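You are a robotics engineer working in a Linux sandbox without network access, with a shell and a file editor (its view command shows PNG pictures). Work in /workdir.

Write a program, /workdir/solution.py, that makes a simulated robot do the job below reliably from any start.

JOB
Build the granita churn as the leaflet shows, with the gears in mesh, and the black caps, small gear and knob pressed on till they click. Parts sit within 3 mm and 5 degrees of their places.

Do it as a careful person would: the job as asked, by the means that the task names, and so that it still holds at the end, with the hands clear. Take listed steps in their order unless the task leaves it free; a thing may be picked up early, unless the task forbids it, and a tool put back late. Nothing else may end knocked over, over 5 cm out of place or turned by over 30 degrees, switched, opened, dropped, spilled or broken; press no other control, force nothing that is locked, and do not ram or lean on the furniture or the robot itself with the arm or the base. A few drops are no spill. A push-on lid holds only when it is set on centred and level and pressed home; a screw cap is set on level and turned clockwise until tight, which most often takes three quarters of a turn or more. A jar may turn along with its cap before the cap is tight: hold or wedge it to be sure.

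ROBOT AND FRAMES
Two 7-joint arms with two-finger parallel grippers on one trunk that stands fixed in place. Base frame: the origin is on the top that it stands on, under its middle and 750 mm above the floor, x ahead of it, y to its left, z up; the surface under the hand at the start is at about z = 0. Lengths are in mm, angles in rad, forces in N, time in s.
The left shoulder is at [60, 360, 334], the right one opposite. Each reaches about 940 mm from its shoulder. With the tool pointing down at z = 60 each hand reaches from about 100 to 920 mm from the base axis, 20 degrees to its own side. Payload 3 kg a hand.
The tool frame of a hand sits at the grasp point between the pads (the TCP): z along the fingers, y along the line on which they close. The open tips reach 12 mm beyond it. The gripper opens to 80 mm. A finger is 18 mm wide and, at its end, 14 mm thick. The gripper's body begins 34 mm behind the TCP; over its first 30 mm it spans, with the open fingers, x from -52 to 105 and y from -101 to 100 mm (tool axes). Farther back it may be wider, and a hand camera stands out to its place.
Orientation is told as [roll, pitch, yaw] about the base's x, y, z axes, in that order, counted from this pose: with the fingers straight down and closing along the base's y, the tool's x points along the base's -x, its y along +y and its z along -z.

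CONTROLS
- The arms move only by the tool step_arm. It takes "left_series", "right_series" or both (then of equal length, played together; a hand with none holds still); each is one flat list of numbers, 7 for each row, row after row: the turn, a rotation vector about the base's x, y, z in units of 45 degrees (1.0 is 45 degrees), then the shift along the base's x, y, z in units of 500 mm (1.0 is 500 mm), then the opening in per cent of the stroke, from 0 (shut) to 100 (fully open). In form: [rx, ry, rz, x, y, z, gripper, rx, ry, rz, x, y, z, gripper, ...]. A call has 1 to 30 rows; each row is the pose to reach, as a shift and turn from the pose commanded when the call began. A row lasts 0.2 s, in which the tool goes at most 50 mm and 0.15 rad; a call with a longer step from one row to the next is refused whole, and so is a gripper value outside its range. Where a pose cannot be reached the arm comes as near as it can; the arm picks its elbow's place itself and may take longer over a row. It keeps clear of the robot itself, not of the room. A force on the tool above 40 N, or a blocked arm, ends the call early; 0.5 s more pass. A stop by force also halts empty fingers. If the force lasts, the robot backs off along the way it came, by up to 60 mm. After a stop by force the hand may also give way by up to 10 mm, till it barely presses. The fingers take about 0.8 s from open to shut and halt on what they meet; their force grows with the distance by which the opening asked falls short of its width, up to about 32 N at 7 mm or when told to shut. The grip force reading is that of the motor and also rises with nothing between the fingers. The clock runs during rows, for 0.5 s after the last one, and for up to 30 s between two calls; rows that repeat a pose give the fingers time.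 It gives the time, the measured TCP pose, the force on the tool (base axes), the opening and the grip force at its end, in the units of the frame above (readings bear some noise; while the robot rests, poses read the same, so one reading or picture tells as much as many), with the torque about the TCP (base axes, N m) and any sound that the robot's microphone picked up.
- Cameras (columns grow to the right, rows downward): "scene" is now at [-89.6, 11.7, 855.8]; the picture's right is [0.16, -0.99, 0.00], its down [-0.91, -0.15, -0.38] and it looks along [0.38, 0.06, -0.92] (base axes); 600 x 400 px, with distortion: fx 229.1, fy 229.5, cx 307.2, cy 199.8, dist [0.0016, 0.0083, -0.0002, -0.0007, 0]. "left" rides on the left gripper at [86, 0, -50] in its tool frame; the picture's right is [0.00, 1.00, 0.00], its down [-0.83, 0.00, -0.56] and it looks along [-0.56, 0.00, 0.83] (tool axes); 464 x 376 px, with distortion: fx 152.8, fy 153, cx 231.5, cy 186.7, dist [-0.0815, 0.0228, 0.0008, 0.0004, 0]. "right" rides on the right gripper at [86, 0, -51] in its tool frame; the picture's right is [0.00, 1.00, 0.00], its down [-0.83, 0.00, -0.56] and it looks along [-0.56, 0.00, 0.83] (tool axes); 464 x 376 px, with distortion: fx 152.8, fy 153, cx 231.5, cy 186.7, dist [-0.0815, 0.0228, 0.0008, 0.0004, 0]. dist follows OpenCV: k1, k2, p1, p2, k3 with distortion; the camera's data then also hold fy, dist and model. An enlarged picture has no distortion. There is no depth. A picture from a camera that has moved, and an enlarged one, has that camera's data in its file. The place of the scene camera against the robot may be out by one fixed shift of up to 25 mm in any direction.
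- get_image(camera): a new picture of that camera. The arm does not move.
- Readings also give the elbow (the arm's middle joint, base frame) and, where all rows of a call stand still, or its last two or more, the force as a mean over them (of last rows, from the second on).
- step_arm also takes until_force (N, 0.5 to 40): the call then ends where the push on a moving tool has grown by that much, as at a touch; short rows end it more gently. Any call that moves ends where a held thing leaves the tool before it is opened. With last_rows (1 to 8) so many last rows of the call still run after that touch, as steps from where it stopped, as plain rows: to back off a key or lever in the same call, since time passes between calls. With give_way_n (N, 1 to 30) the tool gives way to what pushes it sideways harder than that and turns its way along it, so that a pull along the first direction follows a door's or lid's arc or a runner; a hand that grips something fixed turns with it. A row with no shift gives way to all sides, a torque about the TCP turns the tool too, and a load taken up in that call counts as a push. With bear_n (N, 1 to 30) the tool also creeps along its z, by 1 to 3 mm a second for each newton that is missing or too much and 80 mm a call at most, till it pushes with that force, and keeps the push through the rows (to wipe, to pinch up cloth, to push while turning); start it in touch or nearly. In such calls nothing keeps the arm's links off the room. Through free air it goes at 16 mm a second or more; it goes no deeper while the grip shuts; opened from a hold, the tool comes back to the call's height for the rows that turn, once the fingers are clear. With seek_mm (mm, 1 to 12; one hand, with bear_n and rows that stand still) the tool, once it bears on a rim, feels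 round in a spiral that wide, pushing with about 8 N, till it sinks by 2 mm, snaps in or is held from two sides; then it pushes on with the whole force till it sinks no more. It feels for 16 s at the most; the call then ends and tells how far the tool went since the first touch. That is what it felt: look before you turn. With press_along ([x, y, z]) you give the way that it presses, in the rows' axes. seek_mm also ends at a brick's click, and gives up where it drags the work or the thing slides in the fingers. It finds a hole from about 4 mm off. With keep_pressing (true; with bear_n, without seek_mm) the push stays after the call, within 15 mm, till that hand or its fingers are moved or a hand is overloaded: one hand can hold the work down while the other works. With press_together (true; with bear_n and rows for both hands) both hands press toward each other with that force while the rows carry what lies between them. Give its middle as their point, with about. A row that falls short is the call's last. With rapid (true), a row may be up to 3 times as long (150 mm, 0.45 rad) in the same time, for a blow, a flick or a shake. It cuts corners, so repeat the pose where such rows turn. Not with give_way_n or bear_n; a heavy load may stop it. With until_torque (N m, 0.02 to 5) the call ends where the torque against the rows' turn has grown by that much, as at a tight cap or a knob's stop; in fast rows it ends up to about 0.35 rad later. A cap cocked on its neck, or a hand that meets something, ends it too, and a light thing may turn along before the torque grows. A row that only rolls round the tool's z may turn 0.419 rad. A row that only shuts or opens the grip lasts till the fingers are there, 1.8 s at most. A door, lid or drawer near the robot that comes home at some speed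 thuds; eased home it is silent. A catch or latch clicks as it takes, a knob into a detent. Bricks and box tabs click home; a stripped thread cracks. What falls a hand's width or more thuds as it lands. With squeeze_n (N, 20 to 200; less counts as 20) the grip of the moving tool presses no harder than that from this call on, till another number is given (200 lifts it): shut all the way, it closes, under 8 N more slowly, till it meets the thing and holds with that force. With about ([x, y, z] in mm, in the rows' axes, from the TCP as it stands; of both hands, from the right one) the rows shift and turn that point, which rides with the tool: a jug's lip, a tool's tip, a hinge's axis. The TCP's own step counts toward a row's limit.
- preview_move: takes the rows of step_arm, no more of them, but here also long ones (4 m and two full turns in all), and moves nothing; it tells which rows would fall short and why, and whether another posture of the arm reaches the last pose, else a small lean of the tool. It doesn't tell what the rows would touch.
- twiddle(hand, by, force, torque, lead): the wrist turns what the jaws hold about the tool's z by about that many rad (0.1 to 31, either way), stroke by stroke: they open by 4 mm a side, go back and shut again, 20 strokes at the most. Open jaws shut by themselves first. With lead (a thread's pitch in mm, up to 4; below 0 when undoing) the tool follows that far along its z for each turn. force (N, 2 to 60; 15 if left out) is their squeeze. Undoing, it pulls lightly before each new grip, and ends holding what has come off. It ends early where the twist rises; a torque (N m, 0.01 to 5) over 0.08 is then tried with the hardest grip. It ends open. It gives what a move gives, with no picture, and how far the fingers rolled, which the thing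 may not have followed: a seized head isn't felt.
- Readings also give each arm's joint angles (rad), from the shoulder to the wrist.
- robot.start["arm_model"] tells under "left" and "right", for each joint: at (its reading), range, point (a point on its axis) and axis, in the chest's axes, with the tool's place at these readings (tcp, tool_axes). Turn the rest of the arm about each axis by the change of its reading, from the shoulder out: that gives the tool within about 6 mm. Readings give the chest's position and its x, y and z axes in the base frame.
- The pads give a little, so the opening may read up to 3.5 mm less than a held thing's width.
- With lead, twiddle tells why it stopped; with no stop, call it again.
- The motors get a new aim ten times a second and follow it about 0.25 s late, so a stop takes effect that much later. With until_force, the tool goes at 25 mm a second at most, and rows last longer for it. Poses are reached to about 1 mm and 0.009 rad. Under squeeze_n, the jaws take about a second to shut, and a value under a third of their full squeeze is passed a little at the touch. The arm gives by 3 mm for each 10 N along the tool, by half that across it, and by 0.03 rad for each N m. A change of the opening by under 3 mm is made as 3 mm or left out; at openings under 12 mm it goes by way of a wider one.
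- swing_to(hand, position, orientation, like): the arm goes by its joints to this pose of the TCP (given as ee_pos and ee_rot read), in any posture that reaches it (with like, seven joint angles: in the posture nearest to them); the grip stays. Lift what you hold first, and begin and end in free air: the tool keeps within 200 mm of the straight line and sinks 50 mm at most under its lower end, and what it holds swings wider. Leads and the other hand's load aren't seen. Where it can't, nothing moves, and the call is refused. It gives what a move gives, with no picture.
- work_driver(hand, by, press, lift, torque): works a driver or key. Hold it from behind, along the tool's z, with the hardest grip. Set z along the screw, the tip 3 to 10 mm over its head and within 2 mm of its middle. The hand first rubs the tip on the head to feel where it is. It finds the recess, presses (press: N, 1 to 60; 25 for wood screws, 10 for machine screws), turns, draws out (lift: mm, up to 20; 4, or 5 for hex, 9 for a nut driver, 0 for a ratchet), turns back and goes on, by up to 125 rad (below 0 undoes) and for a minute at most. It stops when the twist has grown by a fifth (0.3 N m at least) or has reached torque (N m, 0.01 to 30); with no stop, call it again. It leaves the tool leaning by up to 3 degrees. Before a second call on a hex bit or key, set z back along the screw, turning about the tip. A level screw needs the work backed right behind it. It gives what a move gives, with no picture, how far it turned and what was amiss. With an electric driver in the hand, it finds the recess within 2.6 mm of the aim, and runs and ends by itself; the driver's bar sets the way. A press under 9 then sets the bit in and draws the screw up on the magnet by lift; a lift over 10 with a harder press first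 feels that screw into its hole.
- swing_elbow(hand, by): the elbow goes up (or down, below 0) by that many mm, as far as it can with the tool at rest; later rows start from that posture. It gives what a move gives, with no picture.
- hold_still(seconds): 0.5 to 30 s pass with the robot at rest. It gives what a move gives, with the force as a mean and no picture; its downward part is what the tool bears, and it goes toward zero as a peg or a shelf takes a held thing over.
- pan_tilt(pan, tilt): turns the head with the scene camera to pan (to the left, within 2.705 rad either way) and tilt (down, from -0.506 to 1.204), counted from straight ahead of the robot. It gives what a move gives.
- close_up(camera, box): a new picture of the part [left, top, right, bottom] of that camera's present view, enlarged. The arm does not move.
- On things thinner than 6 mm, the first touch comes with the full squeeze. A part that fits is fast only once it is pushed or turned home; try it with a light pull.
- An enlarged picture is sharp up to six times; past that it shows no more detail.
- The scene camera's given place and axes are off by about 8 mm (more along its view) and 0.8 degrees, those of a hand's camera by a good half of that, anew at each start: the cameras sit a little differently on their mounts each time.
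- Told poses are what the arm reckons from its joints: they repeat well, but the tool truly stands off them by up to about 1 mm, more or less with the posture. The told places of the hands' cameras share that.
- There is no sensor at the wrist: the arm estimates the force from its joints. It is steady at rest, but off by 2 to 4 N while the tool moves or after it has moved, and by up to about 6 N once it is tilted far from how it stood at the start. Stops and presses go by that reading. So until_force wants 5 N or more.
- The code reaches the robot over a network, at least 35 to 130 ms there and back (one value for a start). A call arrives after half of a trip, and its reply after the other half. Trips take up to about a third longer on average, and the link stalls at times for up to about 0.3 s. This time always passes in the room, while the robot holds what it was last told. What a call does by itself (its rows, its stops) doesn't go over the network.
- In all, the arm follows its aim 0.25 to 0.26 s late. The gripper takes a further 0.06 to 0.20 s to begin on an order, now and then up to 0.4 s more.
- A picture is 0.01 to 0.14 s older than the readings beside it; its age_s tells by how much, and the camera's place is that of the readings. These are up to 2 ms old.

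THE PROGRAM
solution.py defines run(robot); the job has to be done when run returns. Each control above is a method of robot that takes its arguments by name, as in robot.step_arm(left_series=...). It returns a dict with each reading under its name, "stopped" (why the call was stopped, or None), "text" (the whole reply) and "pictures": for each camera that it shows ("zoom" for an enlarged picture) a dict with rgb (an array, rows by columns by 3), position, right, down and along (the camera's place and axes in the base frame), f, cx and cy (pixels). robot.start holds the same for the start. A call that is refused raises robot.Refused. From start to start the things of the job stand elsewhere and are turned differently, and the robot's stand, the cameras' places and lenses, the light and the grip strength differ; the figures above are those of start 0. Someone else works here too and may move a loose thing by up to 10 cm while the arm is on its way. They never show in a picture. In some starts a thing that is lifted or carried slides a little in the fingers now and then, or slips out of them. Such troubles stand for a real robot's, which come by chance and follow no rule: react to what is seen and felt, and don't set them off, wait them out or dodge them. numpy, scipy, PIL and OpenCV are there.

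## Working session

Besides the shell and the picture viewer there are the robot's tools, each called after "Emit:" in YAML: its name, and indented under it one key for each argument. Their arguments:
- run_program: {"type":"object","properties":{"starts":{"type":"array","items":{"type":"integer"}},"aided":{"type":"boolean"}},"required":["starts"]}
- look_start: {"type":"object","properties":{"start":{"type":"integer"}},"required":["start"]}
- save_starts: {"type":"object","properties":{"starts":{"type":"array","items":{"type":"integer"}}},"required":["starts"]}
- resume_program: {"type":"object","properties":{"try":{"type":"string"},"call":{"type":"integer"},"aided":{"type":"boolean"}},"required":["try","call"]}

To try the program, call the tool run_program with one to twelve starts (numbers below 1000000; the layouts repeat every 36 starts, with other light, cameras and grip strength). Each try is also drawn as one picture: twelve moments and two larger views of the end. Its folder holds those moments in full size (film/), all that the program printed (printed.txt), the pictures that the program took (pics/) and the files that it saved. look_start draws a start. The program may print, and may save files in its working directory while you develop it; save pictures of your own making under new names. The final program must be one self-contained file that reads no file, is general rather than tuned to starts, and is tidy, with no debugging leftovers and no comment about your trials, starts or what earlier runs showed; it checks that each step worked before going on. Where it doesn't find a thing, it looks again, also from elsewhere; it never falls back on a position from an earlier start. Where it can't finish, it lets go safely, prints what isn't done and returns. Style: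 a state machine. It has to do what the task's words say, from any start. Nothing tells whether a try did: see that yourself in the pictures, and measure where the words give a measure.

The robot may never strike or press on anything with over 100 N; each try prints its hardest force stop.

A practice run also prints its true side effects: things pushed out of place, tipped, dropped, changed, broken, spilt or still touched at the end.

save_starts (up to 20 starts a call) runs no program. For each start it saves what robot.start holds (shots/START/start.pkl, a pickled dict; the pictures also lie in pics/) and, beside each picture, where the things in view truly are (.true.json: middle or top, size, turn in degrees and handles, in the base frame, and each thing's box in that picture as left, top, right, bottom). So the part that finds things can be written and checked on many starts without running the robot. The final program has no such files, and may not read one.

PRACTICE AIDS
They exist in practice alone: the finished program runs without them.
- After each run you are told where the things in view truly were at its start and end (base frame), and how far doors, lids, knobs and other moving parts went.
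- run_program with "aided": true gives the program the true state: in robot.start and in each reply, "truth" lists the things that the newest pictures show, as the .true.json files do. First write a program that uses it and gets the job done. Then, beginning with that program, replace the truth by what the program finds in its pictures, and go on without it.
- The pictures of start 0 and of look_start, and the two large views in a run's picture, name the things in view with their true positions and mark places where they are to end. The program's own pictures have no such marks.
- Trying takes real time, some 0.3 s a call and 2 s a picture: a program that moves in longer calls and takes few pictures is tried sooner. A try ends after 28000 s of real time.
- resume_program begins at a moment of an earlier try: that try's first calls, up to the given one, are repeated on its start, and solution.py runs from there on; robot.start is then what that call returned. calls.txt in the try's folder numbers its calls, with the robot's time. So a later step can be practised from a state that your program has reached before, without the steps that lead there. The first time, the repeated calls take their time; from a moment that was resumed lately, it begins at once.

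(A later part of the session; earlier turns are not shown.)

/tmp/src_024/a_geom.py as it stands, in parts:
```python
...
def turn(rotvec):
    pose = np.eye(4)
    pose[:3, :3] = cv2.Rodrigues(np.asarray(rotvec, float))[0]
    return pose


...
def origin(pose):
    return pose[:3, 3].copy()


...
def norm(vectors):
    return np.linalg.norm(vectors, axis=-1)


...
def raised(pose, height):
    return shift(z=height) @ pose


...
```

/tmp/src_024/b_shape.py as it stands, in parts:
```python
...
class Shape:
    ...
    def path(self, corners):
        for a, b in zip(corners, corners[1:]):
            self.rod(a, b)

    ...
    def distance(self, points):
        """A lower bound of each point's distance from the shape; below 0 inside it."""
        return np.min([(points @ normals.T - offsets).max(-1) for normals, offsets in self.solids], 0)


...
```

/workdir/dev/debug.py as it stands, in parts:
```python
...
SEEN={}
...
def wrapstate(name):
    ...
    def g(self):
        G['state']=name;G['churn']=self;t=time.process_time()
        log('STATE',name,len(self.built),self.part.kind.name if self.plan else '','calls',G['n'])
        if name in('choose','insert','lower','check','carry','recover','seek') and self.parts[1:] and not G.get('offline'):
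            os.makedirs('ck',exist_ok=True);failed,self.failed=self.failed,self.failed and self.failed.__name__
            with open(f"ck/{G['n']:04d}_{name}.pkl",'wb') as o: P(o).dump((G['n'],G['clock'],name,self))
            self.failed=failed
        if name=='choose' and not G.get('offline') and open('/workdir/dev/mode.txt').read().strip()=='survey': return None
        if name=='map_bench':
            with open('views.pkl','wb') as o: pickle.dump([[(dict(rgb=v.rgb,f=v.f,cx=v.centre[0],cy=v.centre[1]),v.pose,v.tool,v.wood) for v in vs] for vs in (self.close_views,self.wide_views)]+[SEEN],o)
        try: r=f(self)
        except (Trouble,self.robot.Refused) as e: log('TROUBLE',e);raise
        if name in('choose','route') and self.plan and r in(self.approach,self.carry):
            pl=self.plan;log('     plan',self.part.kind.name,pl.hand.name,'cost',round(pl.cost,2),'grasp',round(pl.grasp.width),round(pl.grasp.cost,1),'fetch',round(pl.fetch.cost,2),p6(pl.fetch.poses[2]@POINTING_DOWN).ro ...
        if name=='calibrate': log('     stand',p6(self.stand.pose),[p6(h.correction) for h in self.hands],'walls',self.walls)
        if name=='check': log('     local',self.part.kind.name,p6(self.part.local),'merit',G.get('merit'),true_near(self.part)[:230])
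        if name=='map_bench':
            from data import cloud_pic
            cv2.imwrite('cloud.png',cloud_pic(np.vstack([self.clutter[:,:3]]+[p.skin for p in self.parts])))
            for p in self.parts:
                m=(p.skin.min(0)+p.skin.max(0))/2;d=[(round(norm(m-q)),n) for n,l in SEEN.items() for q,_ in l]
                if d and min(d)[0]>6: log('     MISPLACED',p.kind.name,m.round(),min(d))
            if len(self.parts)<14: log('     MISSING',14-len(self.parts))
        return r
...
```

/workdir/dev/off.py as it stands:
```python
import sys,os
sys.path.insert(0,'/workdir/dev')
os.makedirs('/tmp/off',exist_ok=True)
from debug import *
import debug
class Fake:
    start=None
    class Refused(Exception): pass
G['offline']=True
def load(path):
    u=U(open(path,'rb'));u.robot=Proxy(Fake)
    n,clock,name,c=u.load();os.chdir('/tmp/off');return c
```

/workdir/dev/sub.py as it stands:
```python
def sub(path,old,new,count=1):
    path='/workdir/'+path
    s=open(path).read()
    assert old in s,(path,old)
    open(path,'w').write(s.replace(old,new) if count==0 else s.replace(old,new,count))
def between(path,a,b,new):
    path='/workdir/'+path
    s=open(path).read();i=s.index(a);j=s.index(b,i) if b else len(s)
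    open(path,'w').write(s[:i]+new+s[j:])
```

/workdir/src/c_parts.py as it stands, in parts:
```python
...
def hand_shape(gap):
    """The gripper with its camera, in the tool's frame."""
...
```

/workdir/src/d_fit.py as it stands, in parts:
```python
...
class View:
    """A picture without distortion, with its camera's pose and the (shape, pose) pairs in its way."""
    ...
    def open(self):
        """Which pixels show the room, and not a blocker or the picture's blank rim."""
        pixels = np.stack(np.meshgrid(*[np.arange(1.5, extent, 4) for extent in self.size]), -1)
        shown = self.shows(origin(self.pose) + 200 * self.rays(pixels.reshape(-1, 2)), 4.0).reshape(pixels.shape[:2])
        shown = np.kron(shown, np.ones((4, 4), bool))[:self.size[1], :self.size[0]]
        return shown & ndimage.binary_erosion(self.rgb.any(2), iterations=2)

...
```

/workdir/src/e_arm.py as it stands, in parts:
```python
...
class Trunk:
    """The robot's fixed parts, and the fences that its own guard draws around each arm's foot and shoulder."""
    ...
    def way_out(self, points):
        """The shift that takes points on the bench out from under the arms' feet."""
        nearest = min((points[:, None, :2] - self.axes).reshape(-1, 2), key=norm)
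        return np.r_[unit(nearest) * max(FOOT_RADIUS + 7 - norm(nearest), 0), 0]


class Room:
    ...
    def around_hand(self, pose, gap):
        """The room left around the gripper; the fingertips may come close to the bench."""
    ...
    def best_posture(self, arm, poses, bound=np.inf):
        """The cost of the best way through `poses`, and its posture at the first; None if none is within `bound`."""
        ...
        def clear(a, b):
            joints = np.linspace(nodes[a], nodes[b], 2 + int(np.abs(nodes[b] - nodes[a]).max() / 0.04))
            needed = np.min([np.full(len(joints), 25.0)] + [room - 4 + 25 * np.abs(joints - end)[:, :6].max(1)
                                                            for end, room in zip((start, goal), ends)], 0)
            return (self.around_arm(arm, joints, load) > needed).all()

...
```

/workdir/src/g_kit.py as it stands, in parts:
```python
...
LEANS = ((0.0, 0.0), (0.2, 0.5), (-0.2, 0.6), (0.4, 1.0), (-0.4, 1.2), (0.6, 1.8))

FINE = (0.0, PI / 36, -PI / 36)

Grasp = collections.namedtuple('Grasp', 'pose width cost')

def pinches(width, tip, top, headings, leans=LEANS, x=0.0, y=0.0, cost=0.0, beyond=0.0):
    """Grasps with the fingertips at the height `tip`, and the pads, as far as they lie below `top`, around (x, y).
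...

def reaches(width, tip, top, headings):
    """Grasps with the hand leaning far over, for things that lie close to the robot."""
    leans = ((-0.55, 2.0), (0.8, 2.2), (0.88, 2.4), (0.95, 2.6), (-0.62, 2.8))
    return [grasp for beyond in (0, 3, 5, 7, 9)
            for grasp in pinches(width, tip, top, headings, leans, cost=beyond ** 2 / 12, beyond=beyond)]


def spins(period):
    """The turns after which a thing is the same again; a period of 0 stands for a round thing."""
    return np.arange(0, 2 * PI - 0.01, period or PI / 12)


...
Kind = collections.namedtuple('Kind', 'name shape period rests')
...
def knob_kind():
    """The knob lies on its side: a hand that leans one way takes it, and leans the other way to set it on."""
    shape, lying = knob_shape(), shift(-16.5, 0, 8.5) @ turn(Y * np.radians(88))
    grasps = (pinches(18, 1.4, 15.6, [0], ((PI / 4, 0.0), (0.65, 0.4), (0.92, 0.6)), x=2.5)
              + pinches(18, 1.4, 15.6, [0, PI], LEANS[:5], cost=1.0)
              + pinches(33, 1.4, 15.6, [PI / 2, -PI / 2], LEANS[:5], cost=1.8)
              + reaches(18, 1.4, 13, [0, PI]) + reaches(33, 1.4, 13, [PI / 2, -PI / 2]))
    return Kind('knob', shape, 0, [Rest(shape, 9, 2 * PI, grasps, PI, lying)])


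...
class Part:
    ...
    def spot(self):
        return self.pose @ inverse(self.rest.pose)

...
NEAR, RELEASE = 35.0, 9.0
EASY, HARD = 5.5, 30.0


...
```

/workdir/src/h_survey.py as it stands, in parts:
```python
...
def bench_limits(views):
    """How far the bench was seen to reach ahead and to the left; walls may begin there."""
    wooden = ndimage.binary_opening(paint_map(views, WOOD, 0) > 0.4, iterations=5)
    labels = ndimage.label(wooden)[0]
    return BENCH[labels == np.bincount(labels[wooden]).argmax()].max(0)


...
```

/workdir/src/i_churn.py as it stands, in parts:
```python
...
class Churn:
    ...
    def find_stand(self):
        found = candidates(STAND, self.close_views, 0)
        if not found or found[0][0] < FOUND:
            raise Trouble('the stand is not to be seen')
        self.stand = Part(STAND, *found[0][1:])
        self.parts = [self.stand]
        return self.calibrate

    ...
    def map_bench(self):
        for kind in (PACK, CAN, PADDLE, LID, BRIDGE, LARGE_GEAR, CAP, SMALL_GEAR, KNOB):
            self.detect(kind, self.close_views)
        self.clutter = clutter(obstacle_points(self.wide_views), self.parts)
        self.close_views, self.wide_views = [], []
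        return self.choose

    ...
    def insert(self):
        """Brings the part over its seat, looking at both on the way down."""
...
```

```bash
cd /workdir && python3 - <<'EOF'
import sys;sys.path.insert(0,'dev')
from sub import *
between('src/g_kit.py',"              + pinches(18, 1.4, 15.6, [0, PI], LEANS[:5]","    return Kind('knob'",'''              + pinches(18, 1.4, 15.6, [0, PI], LEANS[:5], cost=EASY)
              + pinches(33, 1.4, 15.6, [PI / 2, -PI / 2], LEANS[:5], cost=EASY + 0.8)
              + reaches(18, 1.4, 13, [0, PI], EASY) + reaches(33, 1.4, 13, [PI / 2, -PI / 2], EASY))
''')
sub('src/g_kit.py','def reaches(width, tip, top, headings):','def reaches(width, tip, top, headings, cost=0.0):')
sub('src/g_kit.py','cost=beyond ** 2 / 12,','cost=cost + beyond ** 2 / 12,')
sub('src/g_kit.py','EASY, HARD = 5.5, 30.0\n','')
sub('src/g_kit.py','''
FINE = (0.0, PI / 36, -PI / 36)
''','''FINE = (0.0, PI / 36, -PI / 36)
EASY, HARD = 5.5, 30.0  # bounds on the cost of a plan
''')
EOF
cd dev && python3 -m cProfile -o /tmp/prof plan.py 025_start2 && python3 -c "
import pstats;pstats.Stats('/tmp/prof').sort_stats('cumtime').print_stats(28)" | cut -c1-150 | tail -32
```

```text
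025_start2 70s cap l c3.4 g0.0 w19 l0/0 16s | cap>bench l c6.1 g2.2 w19 l46/46 36s | knob>bench r c10.3 g6.0 w18 l11/11 3s | knob r c1.9 g0.4 w18 l37/51 1s

   ncalls  tottime  percall  cumtime  percall filename:lineno(function)
    442/1    0.003    0.000   49.419   49.419 {built-in method builtins.exec}
        1    0.000    0.000   49.419   49.419 plan.py:1(<module>)
        1    0.003    0.003   48.710   48.710 plan.py:3(whole)
       15    0.001    0.000   40.469    2.698 /workdir/dev/debug.py:95(g)
       15    0.003    0.000   40.451    2.697 /workdir/src/i_churn.py:385(choose)
       47    0.027    0.001   40.333    0.858 /workdir/src/i_churn.py:289(best_plan)
    15382    6.439    0.000   31.761    0.002 /workdir/src/e_arm.py:128(around_hand)
     1226    0.069    0.000   31.701    0.026 /workdir/src/g_kit.py:180(priced)
    15428    5.732    0.000   24.159    0.002 /workdir/src/b_shape.py:123(distance)
   336151   21.068    0.000   21.068    0.000 {method 'reduce' of 'numpy.ufunc' objects}
   146650    0.056    0.000   18.120    0.000 {method 'max' of 'numpy.ndarray' objects}
      940    0.041    0.000   11.447    0.012 /workdir/src/e_arm.py:144(around_arm)
  360/218    0.000    0.000    7.998    0.037 {built-in method builtins.next}
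       60    0.023    0.000    7.997    0.133 /workdir/src/e_arm.py:185(routes)
     1008    0.033    0.000    7.772    0.008 /workdir/src/g_kit.py:194(best_way)
     2376    0.278    0.000    7.442    0.003 /workdir/src/e_arm.py:155(best_posture)
      966    6.616    0.007    6.646    0.007 /workdir/src/e_arm.py:140(around_points)
       15    0.007    0.000    6.247    0.416 /workdir/src/e_arm.py:174(waypoints)
     1880    1.648    0.001    4.402    0.002 /workdir/src/e_arm.py:27(ball_gaps)
        2    0.001    0.001    4.287    2.144 /workdir/src/i_churn.py:269(stopovers)
    45694    0.053    0.000    3.316    0.000 /workdir/src/a_geom.py:76(norm)
     6318    1.122    0.000    3.114    0.000 /workdir/src/e_arm.py:71(postures)
      228    0.007    0.000    1.592    0.007 /workdir/src/e_arm.py:189(clear)
      267    0.001    0.000    1.319    0.005 /workdir/src/e_arm.py:209(<genexpr>)
      126    0.004    0.000    1.039    0.008 /workdir/src/i_churn.py:66(room)
      126    0.520    0.004    0.867    0.007 /workdir/src/e_arm.py:123(__init__)
```

```bash
cd /workdir && python3 - <<'EOF'
import sys;sys.path.insert(0,'dev')
from sub import *
sub('src/b_shape.py','np.min([(points @ normals.T - offsets).max(-1) for normals, offsets in self.solids], 0)','np.min([(normals @ points.T - offsets[:, None]).max(0) for normals, offsets in self.solids], 0)')
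EOF
grep -E "plan cap" runs/025_start2/log.txt | cut -c1-170
cd dev && export OMP_NUM_THREADS=1 OPENBLAS_NUM_THREADS=1; python3 plan.py 025_start2; cat > /tmp/t.py <<'EOF'
import sys;sys.path.insert(0,'/workdir/dev')
from off import *
c=load(sorted(glob.glob('/workdir/runs/025_start2/ck/*choose*'))[-1]);c=load('/workdir/runs/025_start2/ck/0076_choose.pkl')
part=min([p for p in c.parts if p.kind is CAP],key=lambda p:norm(origin(p.pose)-(244,-215,0)))
for h in c.hands:
  room=c.room(h,without=part)
  for g in part.rest.grasps[:5]:
    res=[]
    for yaw in spins(0):
        pose=part.spot@turn(Z*yaw)@g.pose;r=room.around_hand(pose,31);f=room.best_posture(h.arm,[raised(pose,130),raised(pose,35),pose])
        res.append(f"{r:.0f}/{f[0]:.1f}" if f and r>1.5 else '-' if r<=1.5 else 'x')
    print(h.name,g.cost,*res)
EOF
python3 /tmp/t.py
```

```text
 585.0      plan cap left cost 2.67 grasp 19 0.0 fetch 1.35 [ 288. -334.   16.    0.    0. -165.] bring 1.32 [ 372. -233.  165.    0.    0.  136.] cpu 5.3
 626.4      plan cap left cost 3.34 grasp 19 0.6 fetch 1.97 [ 244. -216.   17.    0.  -11.    0.] bring 1.37 [ 368.  -63.  167.    0.  -11. -179.] cpu 3.5
025_start2 25s cap>bench l c6.1 g2.2 w19 l46/46 8s | knob>bench r c10.3 g6.0 w18 l11/11 2s | knob r c1.9 g0.4 w18 l37/51 0s
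right 0.0 - - - - - - - - - - - - - - - - - - - - - - - -
right 0.5 - - - - - - - - - - - - - - - - - - - - - - - -
right 0.6 - - - - 3/3.1 - - - - - - - - - - - - - - - - - - -
right 1.0 - - - - - - - - - - - x 10/4.3 x x x x 3/4.4 - - - - - -
right 1.2 8/4.3 x - - x 3/4.4 - - - - - - - - - - - - - - - - - 5/4.8
left 0.0 - - - - - - - - - - - - - - - - - - - - - - - -
left 0.5 - - - - - - - - - - - - - - - - - - - - - - - -
left 0.6 - - - - x - - - - - - - - - - - - - - - - - - -
left 1.0 - - - - - - - - - - - x x x x x x x - - - - - -
left 1.2 x x - - x x - - - - - - - - - - - - - - - - - x
```

```bash
cd /workdir
cat > dev/watch.sh <<'EOF'
#!/bin/bash
# plans every finished survey of the given run prefixes once
export OMP_NUM_THREADS=1 OPENBLAS_NUM_THREADS=1
cd /workdir/dev; end=$((SECONDS+${2:-5400}))
while [ $SECONDS -lt $end ]; do
 for d in $(cd ../runs; ls -d $1 2>/dev/null); do
  if [ -f ../runs/$d/film.png ] && ! grep -q "^$d " /tmp/plans.txt; then nice python3 plan.py $d >> /tmp/plans.txt 2>&1 || echo "$d crashed" >> /tmp/plans.txt; fi
 done; sleep 5
done
EOF
chmod +x dev/watch.sh; touch /tmp/plans.txt; (setsid dev/watch.sh '03[4-6]_start*' 5400 >/dev/null 2>&1 &)
```

```text
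(no output)
```

Emit:
run_program:
  starts: [67,41,42,44,46,65,39,45,47,51,56,58]
  aided: true

```text
start 67: the simulator could not run this start; take another

start 41: the program did not end by itself; ended at 78 s after 75 calls; force stops 0; side effects: none; picture: runs/034_start41/film.png
truly, at the start (base frame, mm): churn stand middle [411.0, 3.0, 82.0], turned -110.0 degrees; chiller pack middle [412.0, 161.0, 47.0], turned -164.0 degrees; chiller pack middle [267.0, 331.0, 47.0], turned -34.0 degrees; chiller pack middle [184.0, 250.0, 47.0], turned -100.0 degrees; chiller pack middle [403.0, 371.0, 47.0], turned 153.0 degrees; freezing can middle [452.0, 258.0, 53.0], turned -128.0 degrees; churn paddle middle [365.0, -291.0, 75.0], turned 28.0 degrees; can lid middle [304.0, 217.0, 14.0], turned -3.0 degrees; gear bridge middle [265.0, 18.0, 13.0], turned -90.0 degrees; large gear middle [168.0, 82.0, 13.0], turned 47.0 degrees; locking cap middle [262.0, -314.0, 9.0], turned -159.0 degrees; locking cap middle [137.0, -276.0, 9.0], turned -134.0 degrees; small gear middle [81.0, -97.0, 11.0], turned 135.0 degrees; crank knob middle [256.0, -215.0, 9.0], turned -159.0 degrees; leaflet middle [632.0, 20.0, 133.0], turned -90.0 degrees; press spindle middle [425.0, 435.0, 31.0], turned -90.0 degrees
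truly, at the end (base frame, mm): churn stand middle [411.0, 3.0, 82.0], turned -110.0 degrees; chiller pack middle [412.0, 161.0, 47.0], turned -164.0 degrees; chiller pack middle [267.0, 331.0, 47.0], turned -34.0 degrees; chiller pack middle [184.0, 250.0, 47.0], turned -100.0 degrees; chiller pack middle [403.0, 371.0, 47.0], turned 153.0 degrees; freezing can middle [452.0, 258.0, 53.0], turned -128.0 degrees; churn paddle middle [365.0, -291.0, 75.0], turned 28.0 degrees; can lid middle [304.0, 217.0, 14.0], turned -3.0 degrees; gear bridge middle [265.0, 18.0, 13.0], turned -90.0 degrees; large gear middle [168.0, 82.0, 13.0], turned 47.0 degrees; locking cap middle [262.0, -314.0, 9.0], turned -159.0 degrees; locking cap middle [137.0, -276.0, 9.0], turned -134.0 degrees; small gear middle [81.0, -97.0, 11.0], turned 135.0 degrees; crank knob middle [256.0, -215.0, 9.0], turned -159.0 degrees; leaflet middle [632.0, 20.0, 133.0], turned -90.0 degrees

start 42: the program did not end by itself; ended at 76 s after 68 calls; force stops 0; side effects: none; picture: runs/034_start42/film.png
truly, at the start (base frame, mm): churn stand middle [369.0, -380.0, 82.0], turned -90.0 degrees; chiller pack middle [106.0, -135.0, 47.0], turned 127.0 degrees; chiller pack middle [455.0, -60.0, 47.0], turned 160.0 degrees; chiller pack middle [350.0, -25.0, 47.0], turned -11.0 degrees; chiller pack middle [147.0, -223.0, 47.0], turned 119.0 degrees; freezing can middle [433.0, -175.0, 53.0], turned -66.0 degrees; churn paddle middle [96.0, -610.0, 75.0], turned -83.0 degrees; can lid middle [253.0, -181.0, 14.0], turned 106.0 degrees; gear bridge middle [245.0, -380.0, 13.0], turned -90.0 degrees; large gear middle [487.0, -384.0, 13.0], turned -100.0 degrees; locking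 cap middle [155.0, -432.0, 9.0], turned -52.0 degrees; locking cap middle [331.0, -568.0, 9.0], turned -99.0 degrees; small gear middle [459.0, -568.0, 11.0], turned 6.0 degrees; crank knob middle [158.0, -298.0, 9.0], turned -62.0 degrees; press spindle middle [425.0, 35.0, 31.0], turned -90.0 degrees; handwheel middle [515.0, 60.0, 9.0], turned -90.0 degrees
truly, at the end (base frame, mm): churn stand middle [369.0, -380.0, 82.0], turned -90.0 degrees; chiller pack middle [106.0, -135.0, 47.0], turned 127.0 degrees; chiller pack middle [455.0, -60.0, 47.0], turned 160.0 degrees; chiller pack middle [350.0, -25.0, 47.0], turned -11.0 degrees; chiller pack middle [147.0, -223.0, 47.0], turned 119.0 degrees; freezing can middle [433.0, -175.0, 53.0], turned -66.0 degrees; churn paddle middle [96.0, -610.0, 75.0], turned -83.0 degrees; can lid middle [253.0, -181.0, 14.0], turned 106.0 degrees; gear bridge middle [245.0, -380.0, 13.0], turned -90.0 degrees; large gear middle [487.0, -384.0, 13.0], turned -100.0 degrees; locking cap middle [155.0, -432.0, 9.0], turned -52.0 degrees; locking cap middle [331.0, -568.0, 9.0], turned -99.0 degrees; small gear middle [459.0, -568.0, 11.0], turned 6.0 degrees; crank knob middle [158.0, -298.0, 9.0], turned -62.0 degrees; leaflet middle [632.0, -380.0, 133.0], turned -90.0 degrees

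start 44: the program ran to its end; ended at 82 s after 76 calls; force stops 0; side effects: none; picture: runs/034_start44/film.png
truly, at the start (base frame, mm): churn stand middle [407.0, -56.0, 82.0], turned 165.0 degrees; chiller pack middle [343.0, 285.0, 47.0], turned -135.0 degrees; chiller pack middle [198.0, 293.0, 47.0], turned -117.0 degrees; chiller pack middle [281.0, 87.0, 47.0], turned -170.0 degrees; chiller pack middle [421.0, 243.0, 47.0], turned 91.0 degrees; freezing can middle [398.0, 119.0, 53.0], turned 107.0 degrees; churn paddle middle [465.0, -275.0, 75.0], turned -176.0 degrees; can lid middle [171.0, 140.0, 14.0], turned 63.0 degrees; gear bridge middle [171.0, -35.0, 13.0], turned 100.0 degrees; large gear middle [510.0, -377.0, 13.0], turned -93.0 degrees; locking cap middle [67.0, -241.0, 9.0], turned 105.0 degrees; locking cap middle [298.0, -490.0, 9.0], turned 112.0 degrees; small gear middle [365.0, -198.0, 11.0], turned 150.0 degrees; crank knob middle [316.0, -266.0, 9.0], turned -71.0 degrees; leaflet middle [632.0, -80.0, 133.0], turned -90.0 degrees; granita pot middle [280.0, -665.0, 28.0], turned -90.0 degrees
truly, at the end (base frame, mm): churn stand middle [407.0, -56.0, 82.0], turned 165.0 degrees; chiller pack middle [343.0, 285.0, 47.0], turned -135.0 degrees; chiller pack middle [198.0, 293.0, 47.0], turned -117.0 degrees; chiller pack middle [281.0, 87.0, 47.0], turned -170.0 degrees; chiller pack middle [421.0, 243.0, 47.0], turned 91.0 degrees; freezing can middle [398.0, 119.0, 53.0], turned 107.0 degrees; churn paddle middle [465.0, -275.0, 75.0], turned -176.0 degrees; can lid middle [171.0, 140.0, 14.0], turned 63.0 degrees; gear bridge middle [171.0, -35.0, 13.0], turned 100.0 degrees; large gear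 middle [510.0, -377.0, 13.0], turned -93.0 degrees; locking cap middle [67.0, -241.0, 9.0], turned 105.0 degrees; locking cap middle [298.0, -490.0, 9.0], turned 112.0 degrees; small gear middle [365.0, -198.0, 11.0], turned 150.0 degrees; crank knob middle [316.0, -266.0, 9.0], turned -71.0 degrees; leaflet middle [632.0, -80.0, 133.0], turned -90.0 degrees
real 927 cpu 101

start 46: the program ran to its end; ended at 80 s after 69 calls; force stops 0; side effects: none; picture: runs/034_start46/film.png
truly, at the start (base frame, mm): churn stand middle [354.0, -471.0, 82.0], turned -177.0 degrees; chiller pack middle [207.0, -430.0, 47.0], turned -88.0 degrees; chiller pack middle [379.0, -203.0, 47.0], turned 103.0 degrees; chiller pack middle [470.0, -202.0, 47.0], turned -91.0 degrees; chiller pack middle [250.0, -189.0, 47.0], turned -172.0 degrees; freezing can middle [414.0, -322.0, 53.0], turned -106.0 degrees; churn paddle middle [172.0, -651.0, 75.0], turned -26.0 degrees; can lid middle [283.0, -272.0, 14.0], turned -81.0 degrees; gear bridge middle [340.0, -660.0, 13.0], turned 52.0 degrees; large gear middle [159.0, -785.0, 13.0], turned -146.0 degrees; locking cap middle [292.0, -801.0, 9.0], turned 101.0 degrees; locking cap middle [353.0, -784.0, 9.0], turned -14.0 degrees; small gear middle [187.0, -292.0, 11.0], turned -110.0 degrees; crank knob middle [145.0, -449.0, 9.0], turned -171.0 degrees; handwheel middle [515.0, -40.0, 9.0], turned -90.0 degrees; leaflet middle [632.0, 220.0, 133.0], turned -90.0 degrees
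truly, at the end (base frame, mm): churn stand middle [354.0, -471.0, 82.0], turned -177.0 degrees; chiller pack middle [207.0, -430.0, 47.0], turned -88.0 degrees; chiller pack middle [379.0, -203.0, 47.0], turned 103.0 degrees; chiller pack middle [470.0, -202.0, 47.0], turned -91.0 degrees; chiller pack middle [250.0, -189.0, 47.0], turned -172.0 degrees; freezing can middle [414.0, -322.0, 53.0], turned -106.0 degrees; churn paddle middle [172.0, -651.0, 75.0], turned -26.0 degrees; can lid middle [283.0, -272.0, 14.0], turned -81.0 degrees; gear bridge middle [340.0, -660.0, 13.0], turned 52.0 degrees; large gear middle [159.0, -785.0, 13.0], turned -146.0 degrees; locking cap middle [292.0, -801.0, 9.0], turned 101.0 degrees; locking cap middle [353.0, -784.0, 9.0], turned -14.0 degrees; small gear middle [187.0, -292.0, 11.0], turned -110.0 degrees; crank knob middle [145.0, -449.0, 9.0], turned -171.0 degrees; leaflet middle [597.0, -516.0, 133.0], turned -95.0 degrees
real 913 cpu 88

start 65: the simulator could not run this start; take another

start 39: the program ran to its end; ended at 95 s after 74 calls; force stops 0; side effects: none; picture: runs/034_start39/film.png
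truly, at the start (base frame, mm): churn stand middle [436.0, -65.0, 82.0], turned 92.0 degrees; chiller pack middle [195.0, -202.0, 47.0], turned -117.0 degrees; chiller pack middle [441.0, 244.0, 47.0], turned 119.0 degrees; chiller pack middle [482.0, 113.0, 47.0], turned -91.0 degrees; chiller pack middle [162.0, 228.0, 47.0], turned 171.0 degrees; freezing can middle [405.0, 110.0, 53.0], turned -87.0 degrees; churn paddle middle [450.0, -308.0, 75.0], turned -38.0 degrees; can lid middle [179.0, 139.0, 14.0], turned 80.0 degrees; gear bridge middle [234.0, 9.0, 13.0], turned 21.0 degrees; large gear middle [332.0, -331.0, 13.0], turned 40.0 degrees; locking cap middle [235.0, -271.0, 9.0], turned -131.0 degrees; locking cap middle [81.0, -233.0, 9.0], turned -87.0 degrees; small gear middle [250.0, -213.0, 11.0], turned -88.0 degrees; crank knob middle [214.0, -126.0, 9.0], turned 100.0 degrees; leaflet middle [632.0, -80.0, 133.0], turned -90.0 degrees; granita pot middle [280.0, -665.0, 28.0], turned -90.0 degrees
truly, at the end (base frame, mm): churn stand middle [436.0, -65.0, 82.0], turned 92.0 degrees; chiller pack middle [195.0, -202.0, 47.0], turned -117.0 degrees; chiller pack middle [441.0, 244.0, 47.0], turned 119.0 degrees; chiller pack middle [482.0, 113.0, 47.0], turned -91.0 degrees; chiller pack middle [162.0, 228.0, 47.0], turned 171.0 degrees; freezing can middle [405.0, 110.0, 53.0], turned -87.0 degrees; churn paddle middle [450.0, -308.0, 75.0], turned -38.0 degrees; can lid middle [179.0, 139.0, 14.0], turned 80.0 degrees; gear bridge middle [234.0, 9.0, 13.0], turned 21.0 degrees; large gear middle [332.0, -331.0, 13.0], turned 40.0 degrees; locking cap middle [235.0, -271.0, 9.0], turned -131.0 degrees; locking cap middle [81.0, -233.0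, 9.0], turned -87.0 degrees; small gear middle [250.0, -213.0, 11.0], turned -88.0 degrees; crank knob middle [214.0, -126.0, 9.0], turned 100.0 degrees; leaflet middle [632.0, -80.0, 133.0], turned -90.0 degrees
Traceback (most recent call last):
IndexError: index -1 is out of bounds for axis 0 with size 0
real 928 cpu 86

start 45: the program ran to its end; ended at 90 s after 73 calls; force stops 0; side effects: none; picture: runs/034_start45/film.png
truly, at the start (base frame, mm): churn stand middle [410.0, 18.0, 82.0], turned -75.0 degrees; chiller pack middle [427.0, 297.0, 47.0], turned 116.0 degrees; chiller pack middle [138.0, 34.0, 47.0], turned -134.0 degrees; chiller pack middle [388.0, 213.0, 47.0], turned -82.0 degrees; chiller pack middle [451.0, 189.0, 47.0], turned -66.0 degrees; freezing can middle [549.0, 323.0, 53.0], turned 106.0 degrees; churn paddle middle [472.0, -339.0, 75.0], turned 69.0 degrees; can lid middle [132.0, 203.0, 14.0], turned 19.0 degrees; gear bridge middle [245.0, 0.0, 13.0], turned -68.0 degrees; large gear middle [415.0, -154.0, 13.0], turned 13.0 degrees; locking cap middle [386.0, -329.0, 9.0], turned -118.0 degrees; locking cap middle [234.0, -194.0, 9.0], turned 52.0 degrees; small gear middle [232.0, -129.0, 11.0], turned 11.0 degrees; crank knob middle [88.0, -39.0, 9.0], turned -60.0 degrees; leaflet middle [622.0, 30.0, 133.0], turned -91.0 degrees; press spindle middle [425.0, 435.0, 31.0], turned -90.0 degrees
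truly, at the end (base frame, mm): churn stand middle [410.0, 18.0, 82.0], turned -75.0 degrees; chiller pack middle [427.0, 297.0, 47.0], turned 116.0 degrees; chiller pack middle [138.0, 34.0, 47.0], turned -134.0 degrees; chiller pack middle [388.0, 213.0, 47.0], turned -82.0 degrees; chiller pack middle [451.0, 189.0, 47.0], turned -66.0 degrees; freezing can middle [549.0, 323.0, 53.0], turned 106.0 degrees; churn paddle middle [472.0, -339.0, 75.0], turned 69.0 degrees; can lid middle [132.0, 203.0, 14.0], turned 19.0 degrees; gear bridge middle [245.0, 0.0, 13.0], turned -68.0 degrees; large gear middle [415.0, -154.0, 13.0], turned 13.0 degrees; locking cap middle [386.0, -329.0, 9.0], turned -118.0 degrees; locking cap middle [234.0, -194.0, 9.0], turned 52.0 degrees; small gear middle [232.0, -129.0, 11.0], turned 11.0 degrees; crank knob middle [88.0, -39.0, 9.0], turned -60.0 degrees; leaflet middle [622.0, 30.0, 133.0], turned -91.0 degrees
real 926 cpu 90

start 47: the program ran to its end; ended at 92 s after 74 calls; force stops 0; side effects: none; picture: runs/034_start47/film.png
truly, at the start (base frame, mm): churn stand middle [385.0, -69.0, 82.0], turned -86.0 degrees; chiller pack middle [174.0, 129.0, 47.0], turned 88.0 degrees; chiller pack middle [118.0, -33.0, 47.0], turned -30.0 degrees; chiller pack middle [411.0, 207.0, 47.0], turned -151.0 degrees; chiller pack middle [330.0, 290.0, 47.0], turned -141.0 degrees; freezing can middle [386.0, 107.0, 53.0], turned 110.0 degrees; churn paddle middle [266.0, -300.0, 75.0], turned -176.0 degrees; can lid middle [244.0, 6.0, 14.0], turned -91.0 degrees; gear bridge middle [140.0, -130.0, 13.0], turned 177.0 degrees; large gear middle [389.0, -260.0, 13.0], turned 51.0 degrees; locking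 cap middle [432.0, -406.0, 9.0], turned 98.0 degrees; locking cap middle [471.0, -347.0, 9.0], turned 161.0 degrees; small gear middle [89.0, -225.0, 11.0], turned 69.0 degrees; crank knob middle [239.0, -383.0, 9.0], turned -9.0 degrees; leaflet middle [587.0, -41.0, 133.0], turned -90.0 degrees; granita pot middle [280.0, -665.0, 28.0], turned -90.0 degrees
truly, at the end (base frame, mm): churn stand middle [385.0, -69.0, 82.0], turned -86.0 degrees; chiller pack middle [174.0, 129.0, 47.0], turned 88.0 degrees; chiller pack middle [118.0, -33.0, 47.0], turned -30.0 degrees; chiller pack middle [411.0, 207.0, 47.0], turned -151.0 degrees; chiller pack middle [330.0, 290.0, 47.0], turned -141.0 degrees; freezing can middle [386.0, 107.0, 53.0], turned 110.0 degrees; churn paddle middle [266.0, -300.0, 75.0], turned -176.0 degrees; can lid middle [244.0, 6.0, 14.0], turned -91.0 degrees; gear bridge middle [140.0, -130.0, 13.0], turned 177.0 degrees; large gear middle [389.0, -260.0, 13.0], turned 51.0 degrees; locking cap middle [432.0, -406.0, 9.0], turned 98.0 degrees; locking cap middle [471.0, -347.0, 9.0], turned 161.0 degrees; small gear middle [89.0, -225.0, 11.0], turned 69.0 degrees; crank knob middle [239.0, -383.0, 9.0], turned -9.0 degrees; leaflet middle [587.0, -41.0, 133.0], turned -90.0 degrees
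real 931 cpu 86

start 51: the simulator could not run this start; take another

start 56: the program ran to its end; ended at 93 s after 74 calls; force stops 0; side effects: none; picture: runs/034_start56/film.png
truly, at the start (base frame, mm): churn stand middle [392.0, 24.0, 82.0], turned 171.0 degrees; chiller pack middle [412.0, 347.0, 47.0], turned 124.0 degrees; chiller pack middle [244.0, 217.0, 47.0], turned -46.0 degrees; chiller pack middle [298.0, 336.0, 47.0], turned 67.0 degrees; chiller pack middle [229.0, 336.0, 47.0], turned 57.0 degrees; freezing can middle [368.0, 222.0, 53.0], turned -143.0 degrees; churn paddle middle [388.0, -192.0, 75.0], turned 156.0 degrees; can lid middle [110.0, -20.0, 14.0], turned 169.0 degrees; gear bridge middle [248.0, 43.0, 13.0], turned -90.0 degrees; large gear middle [335.0, -322.0, 13.0], turned -80.0 degrees; locking cap middle [446.0, -276.0, 9.0], turned 80.0 degrees; locking cap middle [86.0, -106.0, 9.0], turned -141.0 degrees; small gear middle [283.0, -230.0, 11.0], turned -6.0 degrees; crank knob middle [402.0, -99.0, 9.0], turned 35.0 degrees; leaflet middle [623.0, 65.0, 133.0], turned -93.0 degrees; press spindle middle [425.0, 435.0, 31.0], turned -90.0 degrees
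truly, at the end (base frame, mm): churn stand middle [392.0, 24.0, 82.0], turned 171.0 degrees; chiller pack middle [412.0, 347.0, 47.0], turned 124.0 degrees; chiller pack middle [244.0, 217.0, 47.0], turned -46.0 degrees; chiller pack middle [298.0, 336.0, 47.0], turned 67.0 degrees; chiller pack middle [229.0, 336.0, 47.0], turned 57.0 degrees; freezing can middle [368.0, 222.0, 53.0], turned -143.0 degrees; churn paddle middle [388.0, -192.0, 75.0], turned 156.0 degrees; can lid middle [110.0, -20.0, 14.0], turned 169.0 degrees; gear bridge middle [248.0, 43.0, 13.0], turned -90.0 degrees; large gear middle [335.0, -322.0, 13.0], turned -80.0 degrees; locking cap middle [446.0, -276.0, 9.0], turned 80.0 degrees; locking cap middle [86.0, -106.0, 9.0], turned -141.0 degrees; small gear middle [283.0, -230.0, 11.0], turned -6.0 degrees; crank knob middle [402.0, -99.0, 9.0], turned 35.0 degrees; leaflet middle [623.0, 65.0, 133.0], turned -93.0 degrees
real 928 cpu 87

start 58: the program ran to its end; ended at 81 s after 74 calls; force stops 0; side effects: none; picture: runs/034_start58/film.png
truly, at the start (base frame, mm): churn stand middle [389.0, 13.0, 82.0], turned 13.0 degrees; chiller pack middle [466.0, 162.0, 47.0], turned 179.0 degrees; chiller pack middle [270.0, 346.0, 47.0], turned 49.0 degrees; chiller pack middle [414.0, 241.0, 47.0], turned -105.0 degrees; chiller pack middle [301.0, 190.0, 47.0], turned 43.0 degrees; freezing can middle [131.0, 16.0, 53.0], turned 160.0 degrees; churn paddle middle [428.0, -170.0, 75.0], turned 179.0 degrees; can lid middle [100.0, 175.0, 14.0], turned 109.0 degrees; gear bridge middle [234.0, 30.0, 13.0], turned -97.0 degrees; large gear middle [309.0, -293.0, 13.0], turned -106.0 degrees; locking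 cap middle [348.0, -188.0, 9.0], turned 163.0 degrees; locking cap middle [179.0, -193.0, 9.0], turned 43.0 degrees; small gear middle [261.0, -211.0, 11.0], turned -165.0 degrees; crank knob middle [456.0, -332.0, 9.0], turned 132.0 degrees; leaflet middle [623.0, 39.0, 133.0], turned -89.0 degrees; press spindle middle [425.0, 435.0, 31.0], turned -90.0 degrees
truly, at the end (base frame, mm): churn stand middle [389.0, 13.0, 82.0], turned 13.0 degrees; chiller pack middle [466.0, 162.0, 47.0], turned 179.0 degrees; chiller pack middle [270.0, 346.0, 47.0], turned 49.0 degrees; chiller pack middle [414.0, 241.0, 47.0], turned -105.0 degrees; chiller pack middle [301.0, 190.0, 47.0], turned 43.0 degrees; freezing can middle [131.0, 16.0, 53.0], turned 160.0 degrees; churn paddle middle [428.0, -170.0, 75.0], turned 179.0 degrees; can lid middle [100.0, 175.0, 14.0], turned 109.0 degrees; gear bridge middle [234.0, 30.0, 13.0], turned -97.0 degrees; large gear middle [309.0, -293.0, 13.0], turned -106.0 degrees; locking cap middle [348.0, -188.0, 9.0], turned 163.0 degrees; locking cap middle [179.0, -193.0, 9.0], turned 43.0 degrees; small gear middle [261.0, -211.0, 11.0], turned -165.0 degrees; crank knob middle [456.0, -332.0, 9.0], turned 132.0 degrees; leaflet middle [623.0, 39.0, 133.0], turned -89.0 degrees
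real 927 cpu 85
```

```bash
cd /workdir; free -m; cat /sys/fs/cgroup/memory.max /sys/fs/cgroup/memory.peak /sys/fs/cgroup/memory.events /sys/fs/cgroup/cpu.max 2>/dev/null; nproc; df -h /workdir | tail -1; cat /tmp/plans.txt; tail -n3 runs/034_start41/log.txt runs/034_start42/log.txt | cut -c1-200; cat runs/034_start41/printed.txt | tail -3; ls runs | grep 034; ps aux --sort=-rss | head -5 | cut -c1-200
```

```text
               total        used        free      shared  buff/cache   available
Mem:            3984         356        3594          13         253        3628
Swap:              0           0           0
2
/dev/vda        252G  2.8G   79G   4% /
==> runs/034_start41/log.txt <==
  78.1      stand [ 412.34    2.92   -0.52    0.      0.   -109.65] [array([-6.19, -2.63, -1.81,  0.08, -0.25,  0.18]), array([-0.99,  0.32,  6.37, -0.7 ,  0.2 , -0.44])] walls [734. 735.]
  78.1 STATE map_bench 0  calls 75
  78.1      cand chiller pack [(0.94, 0, [184, 249, 81]), (0.92, 0, [267, 330, 146]), (0.9, 0, [402, 370, 153]), (0.85, 0, [412, 160, 17]), (0.29, 0, [185, 215, 96]), (0.28, 0, [134, -864, 83])]

==> runs/034_start42/log.txt <==
  75.5      cand cap [(0.86, 0, [331, -569, 0]), (0.84, 0, [155, -433, 0]), (0.45, 0, [448, 571, 0]), (0.44, 0, [402, -420, 0])]
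  75.5      cand small gear [(0.8, 0, [458, -568, 0]), (0.34, 0, [446, -569, 0]), (0.21, 0, [492, 64, 0])]
  75.5      cand knob [(0.8, 0, [157, -299, 116]), (0.6, 0, [527, 70, -50]), (0.51, 0, [510, 42, 175])]
034_start39
034_start41
034_start42
034_start44
034_start45
034_start46
034_start47
034_start51
034_start56
034_start58
034_start65
034_start67
USER       PID %CPU %MEM    VSZ   RSS TTY      STAT START   TIME COMMAND
root         1  0.3  0.3  66360 13740 ?        S<Ll 15:17   0:48 /process_api --firecracker-init --addr 0.0.0.0:2024 --max-ws-buffer-size 32768 --block-local-connections --log-vsock-port 5002 --contro
agent     2043  0.0  0.1   7112  4232 ?        R    18:45   0:00 ps aux --sort=-rss
agent      446  0.0  0.0   6116  3352 ?        Ss   15:17   0:00 bash /dev/fd/3
```

```bash
cd /workdir && dmesg 2>/dev/null | grep -i -E "oom|killed" | tail -3; cat runs/034_start39/printed.txt | head -3; cat > dev/surv.py <<'EOF'
"""Offline: map_bench from views.pkl."""
from off import *
import resource
def views_of(d):
    cl,wd,seen=pickle.load(open(f'/workdir/runs/{d}/views.pkl','rb'));out=[]
    for vs in (cl,wd):
        out.append([View(p,pose,[(hand_shape(80),tool)],wood) for p,pose,tool,wood in vs])
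    return out[0],out[1],seen
def redo(d):
    c=load('/workdir/runs/025_start2/ck/0076_choose.pkl');c.close_views,c.wide_views,seen=views_of(d)
    debug.SEEN.clear();debug.SEEN.update(seen)
    if os.path.exists('log.txt'): os.remove('log.txt')
    c.find_stand();bench_limits(c.wide_views);c.map_bench();return c
if __name__=='__main__':
    print('rss0',resource.getrusage(0).ru_maxrss//1024,time.process_time())
    c=redo(sys.argv[1]);print('rss',resource.getrusage(0).ru_maxrss//1024,time.process_time())
    print(open('log.txt').read()[-1500:])
EOF
cd dev; python3 -m cProfile -o /tmp/prof surv.py 034_start44 && python3 -c "
import pstats;pstats.Stats('/tmp/prof').sort_stats('cumtime').print_stats(34)" | cut -c1-130 | tail -36; OMP_NUM_THREADS=1 OPENBLAS_NUM_THREADS=1 python3 surv.py 034_start44 | head -2
```

```text
Traceback (most recent call last):
rss0 136 1.079455467
rss0 134 0.489553744Traceback (most recent call last):
  File "<frozen runpy>", line 203, in _run_module_as_main
  File "<frozen runpy>", line 88, in _run_code
    main()
    ~~~~^^
    runctx(code, globs, None, options.outfile, options.sort)
    ~~~~~~^^^^^^^^^^^^^^^^^^^^^^^^^^^^^^^^^^^^^^^^^^^^^^^^^^
    return _pyprofile._Utils(Profile).runctx(statement, globals, locals,
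           ~~~~~~~~~~~~~~~~~~~~~~~~~~~~~~~~~^^^^^^^^^^^^^^^^^^^^^^^^^^^^
                                             filename, sort)
                                             ^^^^^^^^^^^^^^^
    prof.runctx(statement, globals, locals)
    ~~~~~~~~~~~^^^^^^^^^^^^^^^^^^^^^^^^^^^^
    exec(cmd, globals, locals)
    ~~~~^^^^^^^^^^^^^^^^^^^^^^
  File "surv.py", line 16, in <module>
    c=redo(sys.argv[1]);print('rss',resource.getrusage(0).ru_maxrss//1024,time.process_time())
  File "surv.py", line 13, in redo
    c.find_stand();bench_limits(c.wide_views);c.map_bench();return c
                                              ~~~~~~~~~~~^^
  File "/workdir/dev/debug.py", line 104, in g
    with open('views.pkl','wb') as o: pickle.dump([[(dict(rgb=v.rgb,f=v.f,cx=v.centre[0],cy=v.centre[1]),v.pose,v.tool,v.wood) for v in vs] for vs in (self.close_views,self.wide_views)]+[SEEN],o)
                                                                                                                ^^^^^^
AttributeError: 'View' object has no attribute 'tool'
Traceback (most recent call last):
  File "/workdir/dev/surv.py", line 16, in <module>
    c=redo(sys.argv[1]);print('rss',resource.getrusage(0).ru_maxrss//1024,time.process_time())
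  File "/workdir/dev/surv.py", line 13, in redo
    c.find_stand();bench_limits(c.wide_views);c.map_bench();return c
                                              ~~~~~~~~~~~^^
  File "/workdir/dev/debug.py", line 104, in g
    with open('views.pkl','wb') as o: pickle.dump([[(dict(rgb=v.rgb,f=v.f,cx=v.centre[0],cy=v.centre[1]),v.pose,v.tool,v.wood) for v in vs] for vs in (self.close_views,self.wide_views)]+[SEEN],o)
                                                                                                                ^^^^^^
AttributeError: 'View' object has no attribute 'tool'
```

```bash
cd /workdir && sed -i "s/        if name=='map_bench':\n            with open/X/" dev/debug.py && python3 - <<'EOF'
import sys;sys.path.insert(0,'dev')
from sub import *
sub('dev/debug.py',"        if name=='map_bench':\n            with open('views.pkl'","        if name=='map_bench' and not G.get('offline'):\n            with open('views.pkl'")
EOF
cd dev; python3 -m cProfile -o /tmp/prof surv.py 034_start44 | cut -c1-200 && python3 -c "
import pstats;pstats.Stats('/tmp/prof').sort_stats('cumtime').print_stats(36)" | cut -c1-130 | tail -38; OMP_NUM_THREADS=1 OPENBLAS_NUM_THREADS=1 python3 surv.py 034_start44 | head -2
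```

```text
rss0 136 0.962603487
rss 577 25.447069789
   0.0 STATE find_stand 0  calls 0
   0.0      cand stand [(0.88, 0, [407, -58, 165]), (0.27, 0, [431, -38, 111])]
   0.0 STATE map_bench 0  calls 0
   0.0      cand chiller pack [(0.91, 0, [282, 86, 12]), (0.9, 0, [197, 293, 63]), (0.85, 0, [419, 245, 92]), (0.77, 0, [343, 285, 48]), (0.33, 0, [183, 258, 74]), (0.28, 0, [132, -946, 87])]
   0.0      cand can [(0.85, 0, [398, 118, 0]), (0.34, 0, [33, -1, 0]), (0.18, 0, [74, 408, 0])]
   0.0      cand paddle [(0.78, 0, [462, -277, 3]), (0.32, 0, [380, 3, 31]), (0.31, 0, [444, -116, 16])]
   0.0      cand lid [(0.88, 0, [172, 140, 0]), (0.5, 0, [439, 446, 0]), (0.29, 0, [47, -306, 0])]
   0.0      cand bridge [(0.91, 0, [171, -36, 99]), (0.49, 0, [176, -72, 99]), (0.46, 0, [163, 12, 99])]
   0.0      cand large gear [(0.89, 0, [508, -379, 180]), (0.5, 0, [107, -747, 30]), (0.47, 0, [196, -663, -120])]
   0.0      cand cap [(0.87, 0, [298, -490, 0]), (0.58, 0, [67, -240, 0]), (0.44, 0, [465, 584, 0]), (0.32, 0, [409, 520, 0])]
   0.0      cand small gear [(0.85, 0, [364, -199, 0]), (0.25, 0, [492, 349, 0]), (0.23, 0, [490, 368, 0])]
   0.0      cand knob [(0.88, 0, [314, -268, 107]), (0.51, 0, [496, 364, -109]), (0.48, 0, [531, 368, 113])]

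    443/1    0.002    0.000   20.037   20.037 {built-in method builtins.exec}
        1    0.000    0.000   20.037   20.037 surv.py:1(<module>)
        1    0.000    0.000   19.400   19.400 surv.py:9(redo)
        2    0.001    0.000   19.155    9.577 /workdir/dev/debug.py:95(g)
        1    0.004    0.004   17.920   17.920 /workdir/src/i_churn.py:376(map_bench)
        1    0.007    0.007   10.301   10.301 /workdir/src/h_survey.py:114(obstacle_points)
       14    0.951    0.068    9.429    0.674 /workdir/src/h_survey.py:87(raised_points)
       10    0.000    0.000    8.565    0.856 /workdir/dev/debug.py:70(cand_)
       10    0.000    0.000    8.558    0.856 /workdir/src/h_survey.py:56(candidates)
        9    0.000    0.000    7.452    0.828 /workdir/src/i_churn.py:149(detect)
       63    0.000    0.000    6.573    0.104 /workdir/src/h_survey.py:59(<genexpr>)
       53    0.000    0.000    6.573    0.124 /workdir/dev/debug.py:63(settle_)
       53    0.002    0.000    6.573    0.124 /workdir/src/h_survey.py:37(settle)
     4200    4.537    0.001    4.537    0.001 {warpPerspective}
     1694    0.038    0.000    4.435    0.003 /workdir/src/d_fit.py:136(visible_edges)
51125/37895    0.018    0.000    3.518    0.000 {built-in method builtins.sorted}
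      178    0.001    0.000    3.496    0.020 /workdir/src/h_survey.py:30(merit)
      792    0.002    0.000    3.492    0.004 /workdir/src/h_survey.py:32(<genexpr>)
      792    0.002    0.000    3.490    0.004 /workdir/src/h_survey.py:33(<genexpr>)
      614    0.036    0.000    3.488    0.006 /workdir/src/d_fit.py:250(evidence)
     1789    0.517    0.000    2.708    0.002 /workdir/src/b_shape.py:73(edges)
     6338    2.052    0.000    2.485    0.000 /workdir/src/b_shape.py:89(hits)
       63    0.000    0.000    2.373    0.038 /workdir/dev/debug.py:55(fit_)
       63    0.032    0.001    2.372    0.038 /workdir/src/d_fit.py:214(fit)
       10    0.042    0.004    1.984    0.198 /workdir/src/h_survey.py:17(proposals)
     1126    1.617    0.001    1.617    0.001 {method 'sort' of 'numpy.ndarray' objects}
       11    0.144    0.013    1.303    0.118 /workdir/src/h_survey.py:5(paint_map)
     4016    0.014    0.000    1.231    0.000 /workdir/src/b_shape.py:100(hides)
     2196    0.013    0.000    1.188    0.001 /workdir/src/b_shape.py:103(shows_paint)
   268976    1.177    0.000    1.177    0.000 {method 'reduce' of 'numpy.ufunc' objects}
        1    0.000    0.000    1.164    1.164 /workdir/src/i_churn.py:338(find_stand)
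     4284    0.851    0.000    0.851    0.000 {blur}
     2322    0.027    0.000    0.828    0.000 /workdir/src/d_fit.py:115(shows)
      271    0.001    0.000    0.776    0.003 {built-in method builtins.sum}


rss0 134 0.517720956
rss 575 21.45782419
```

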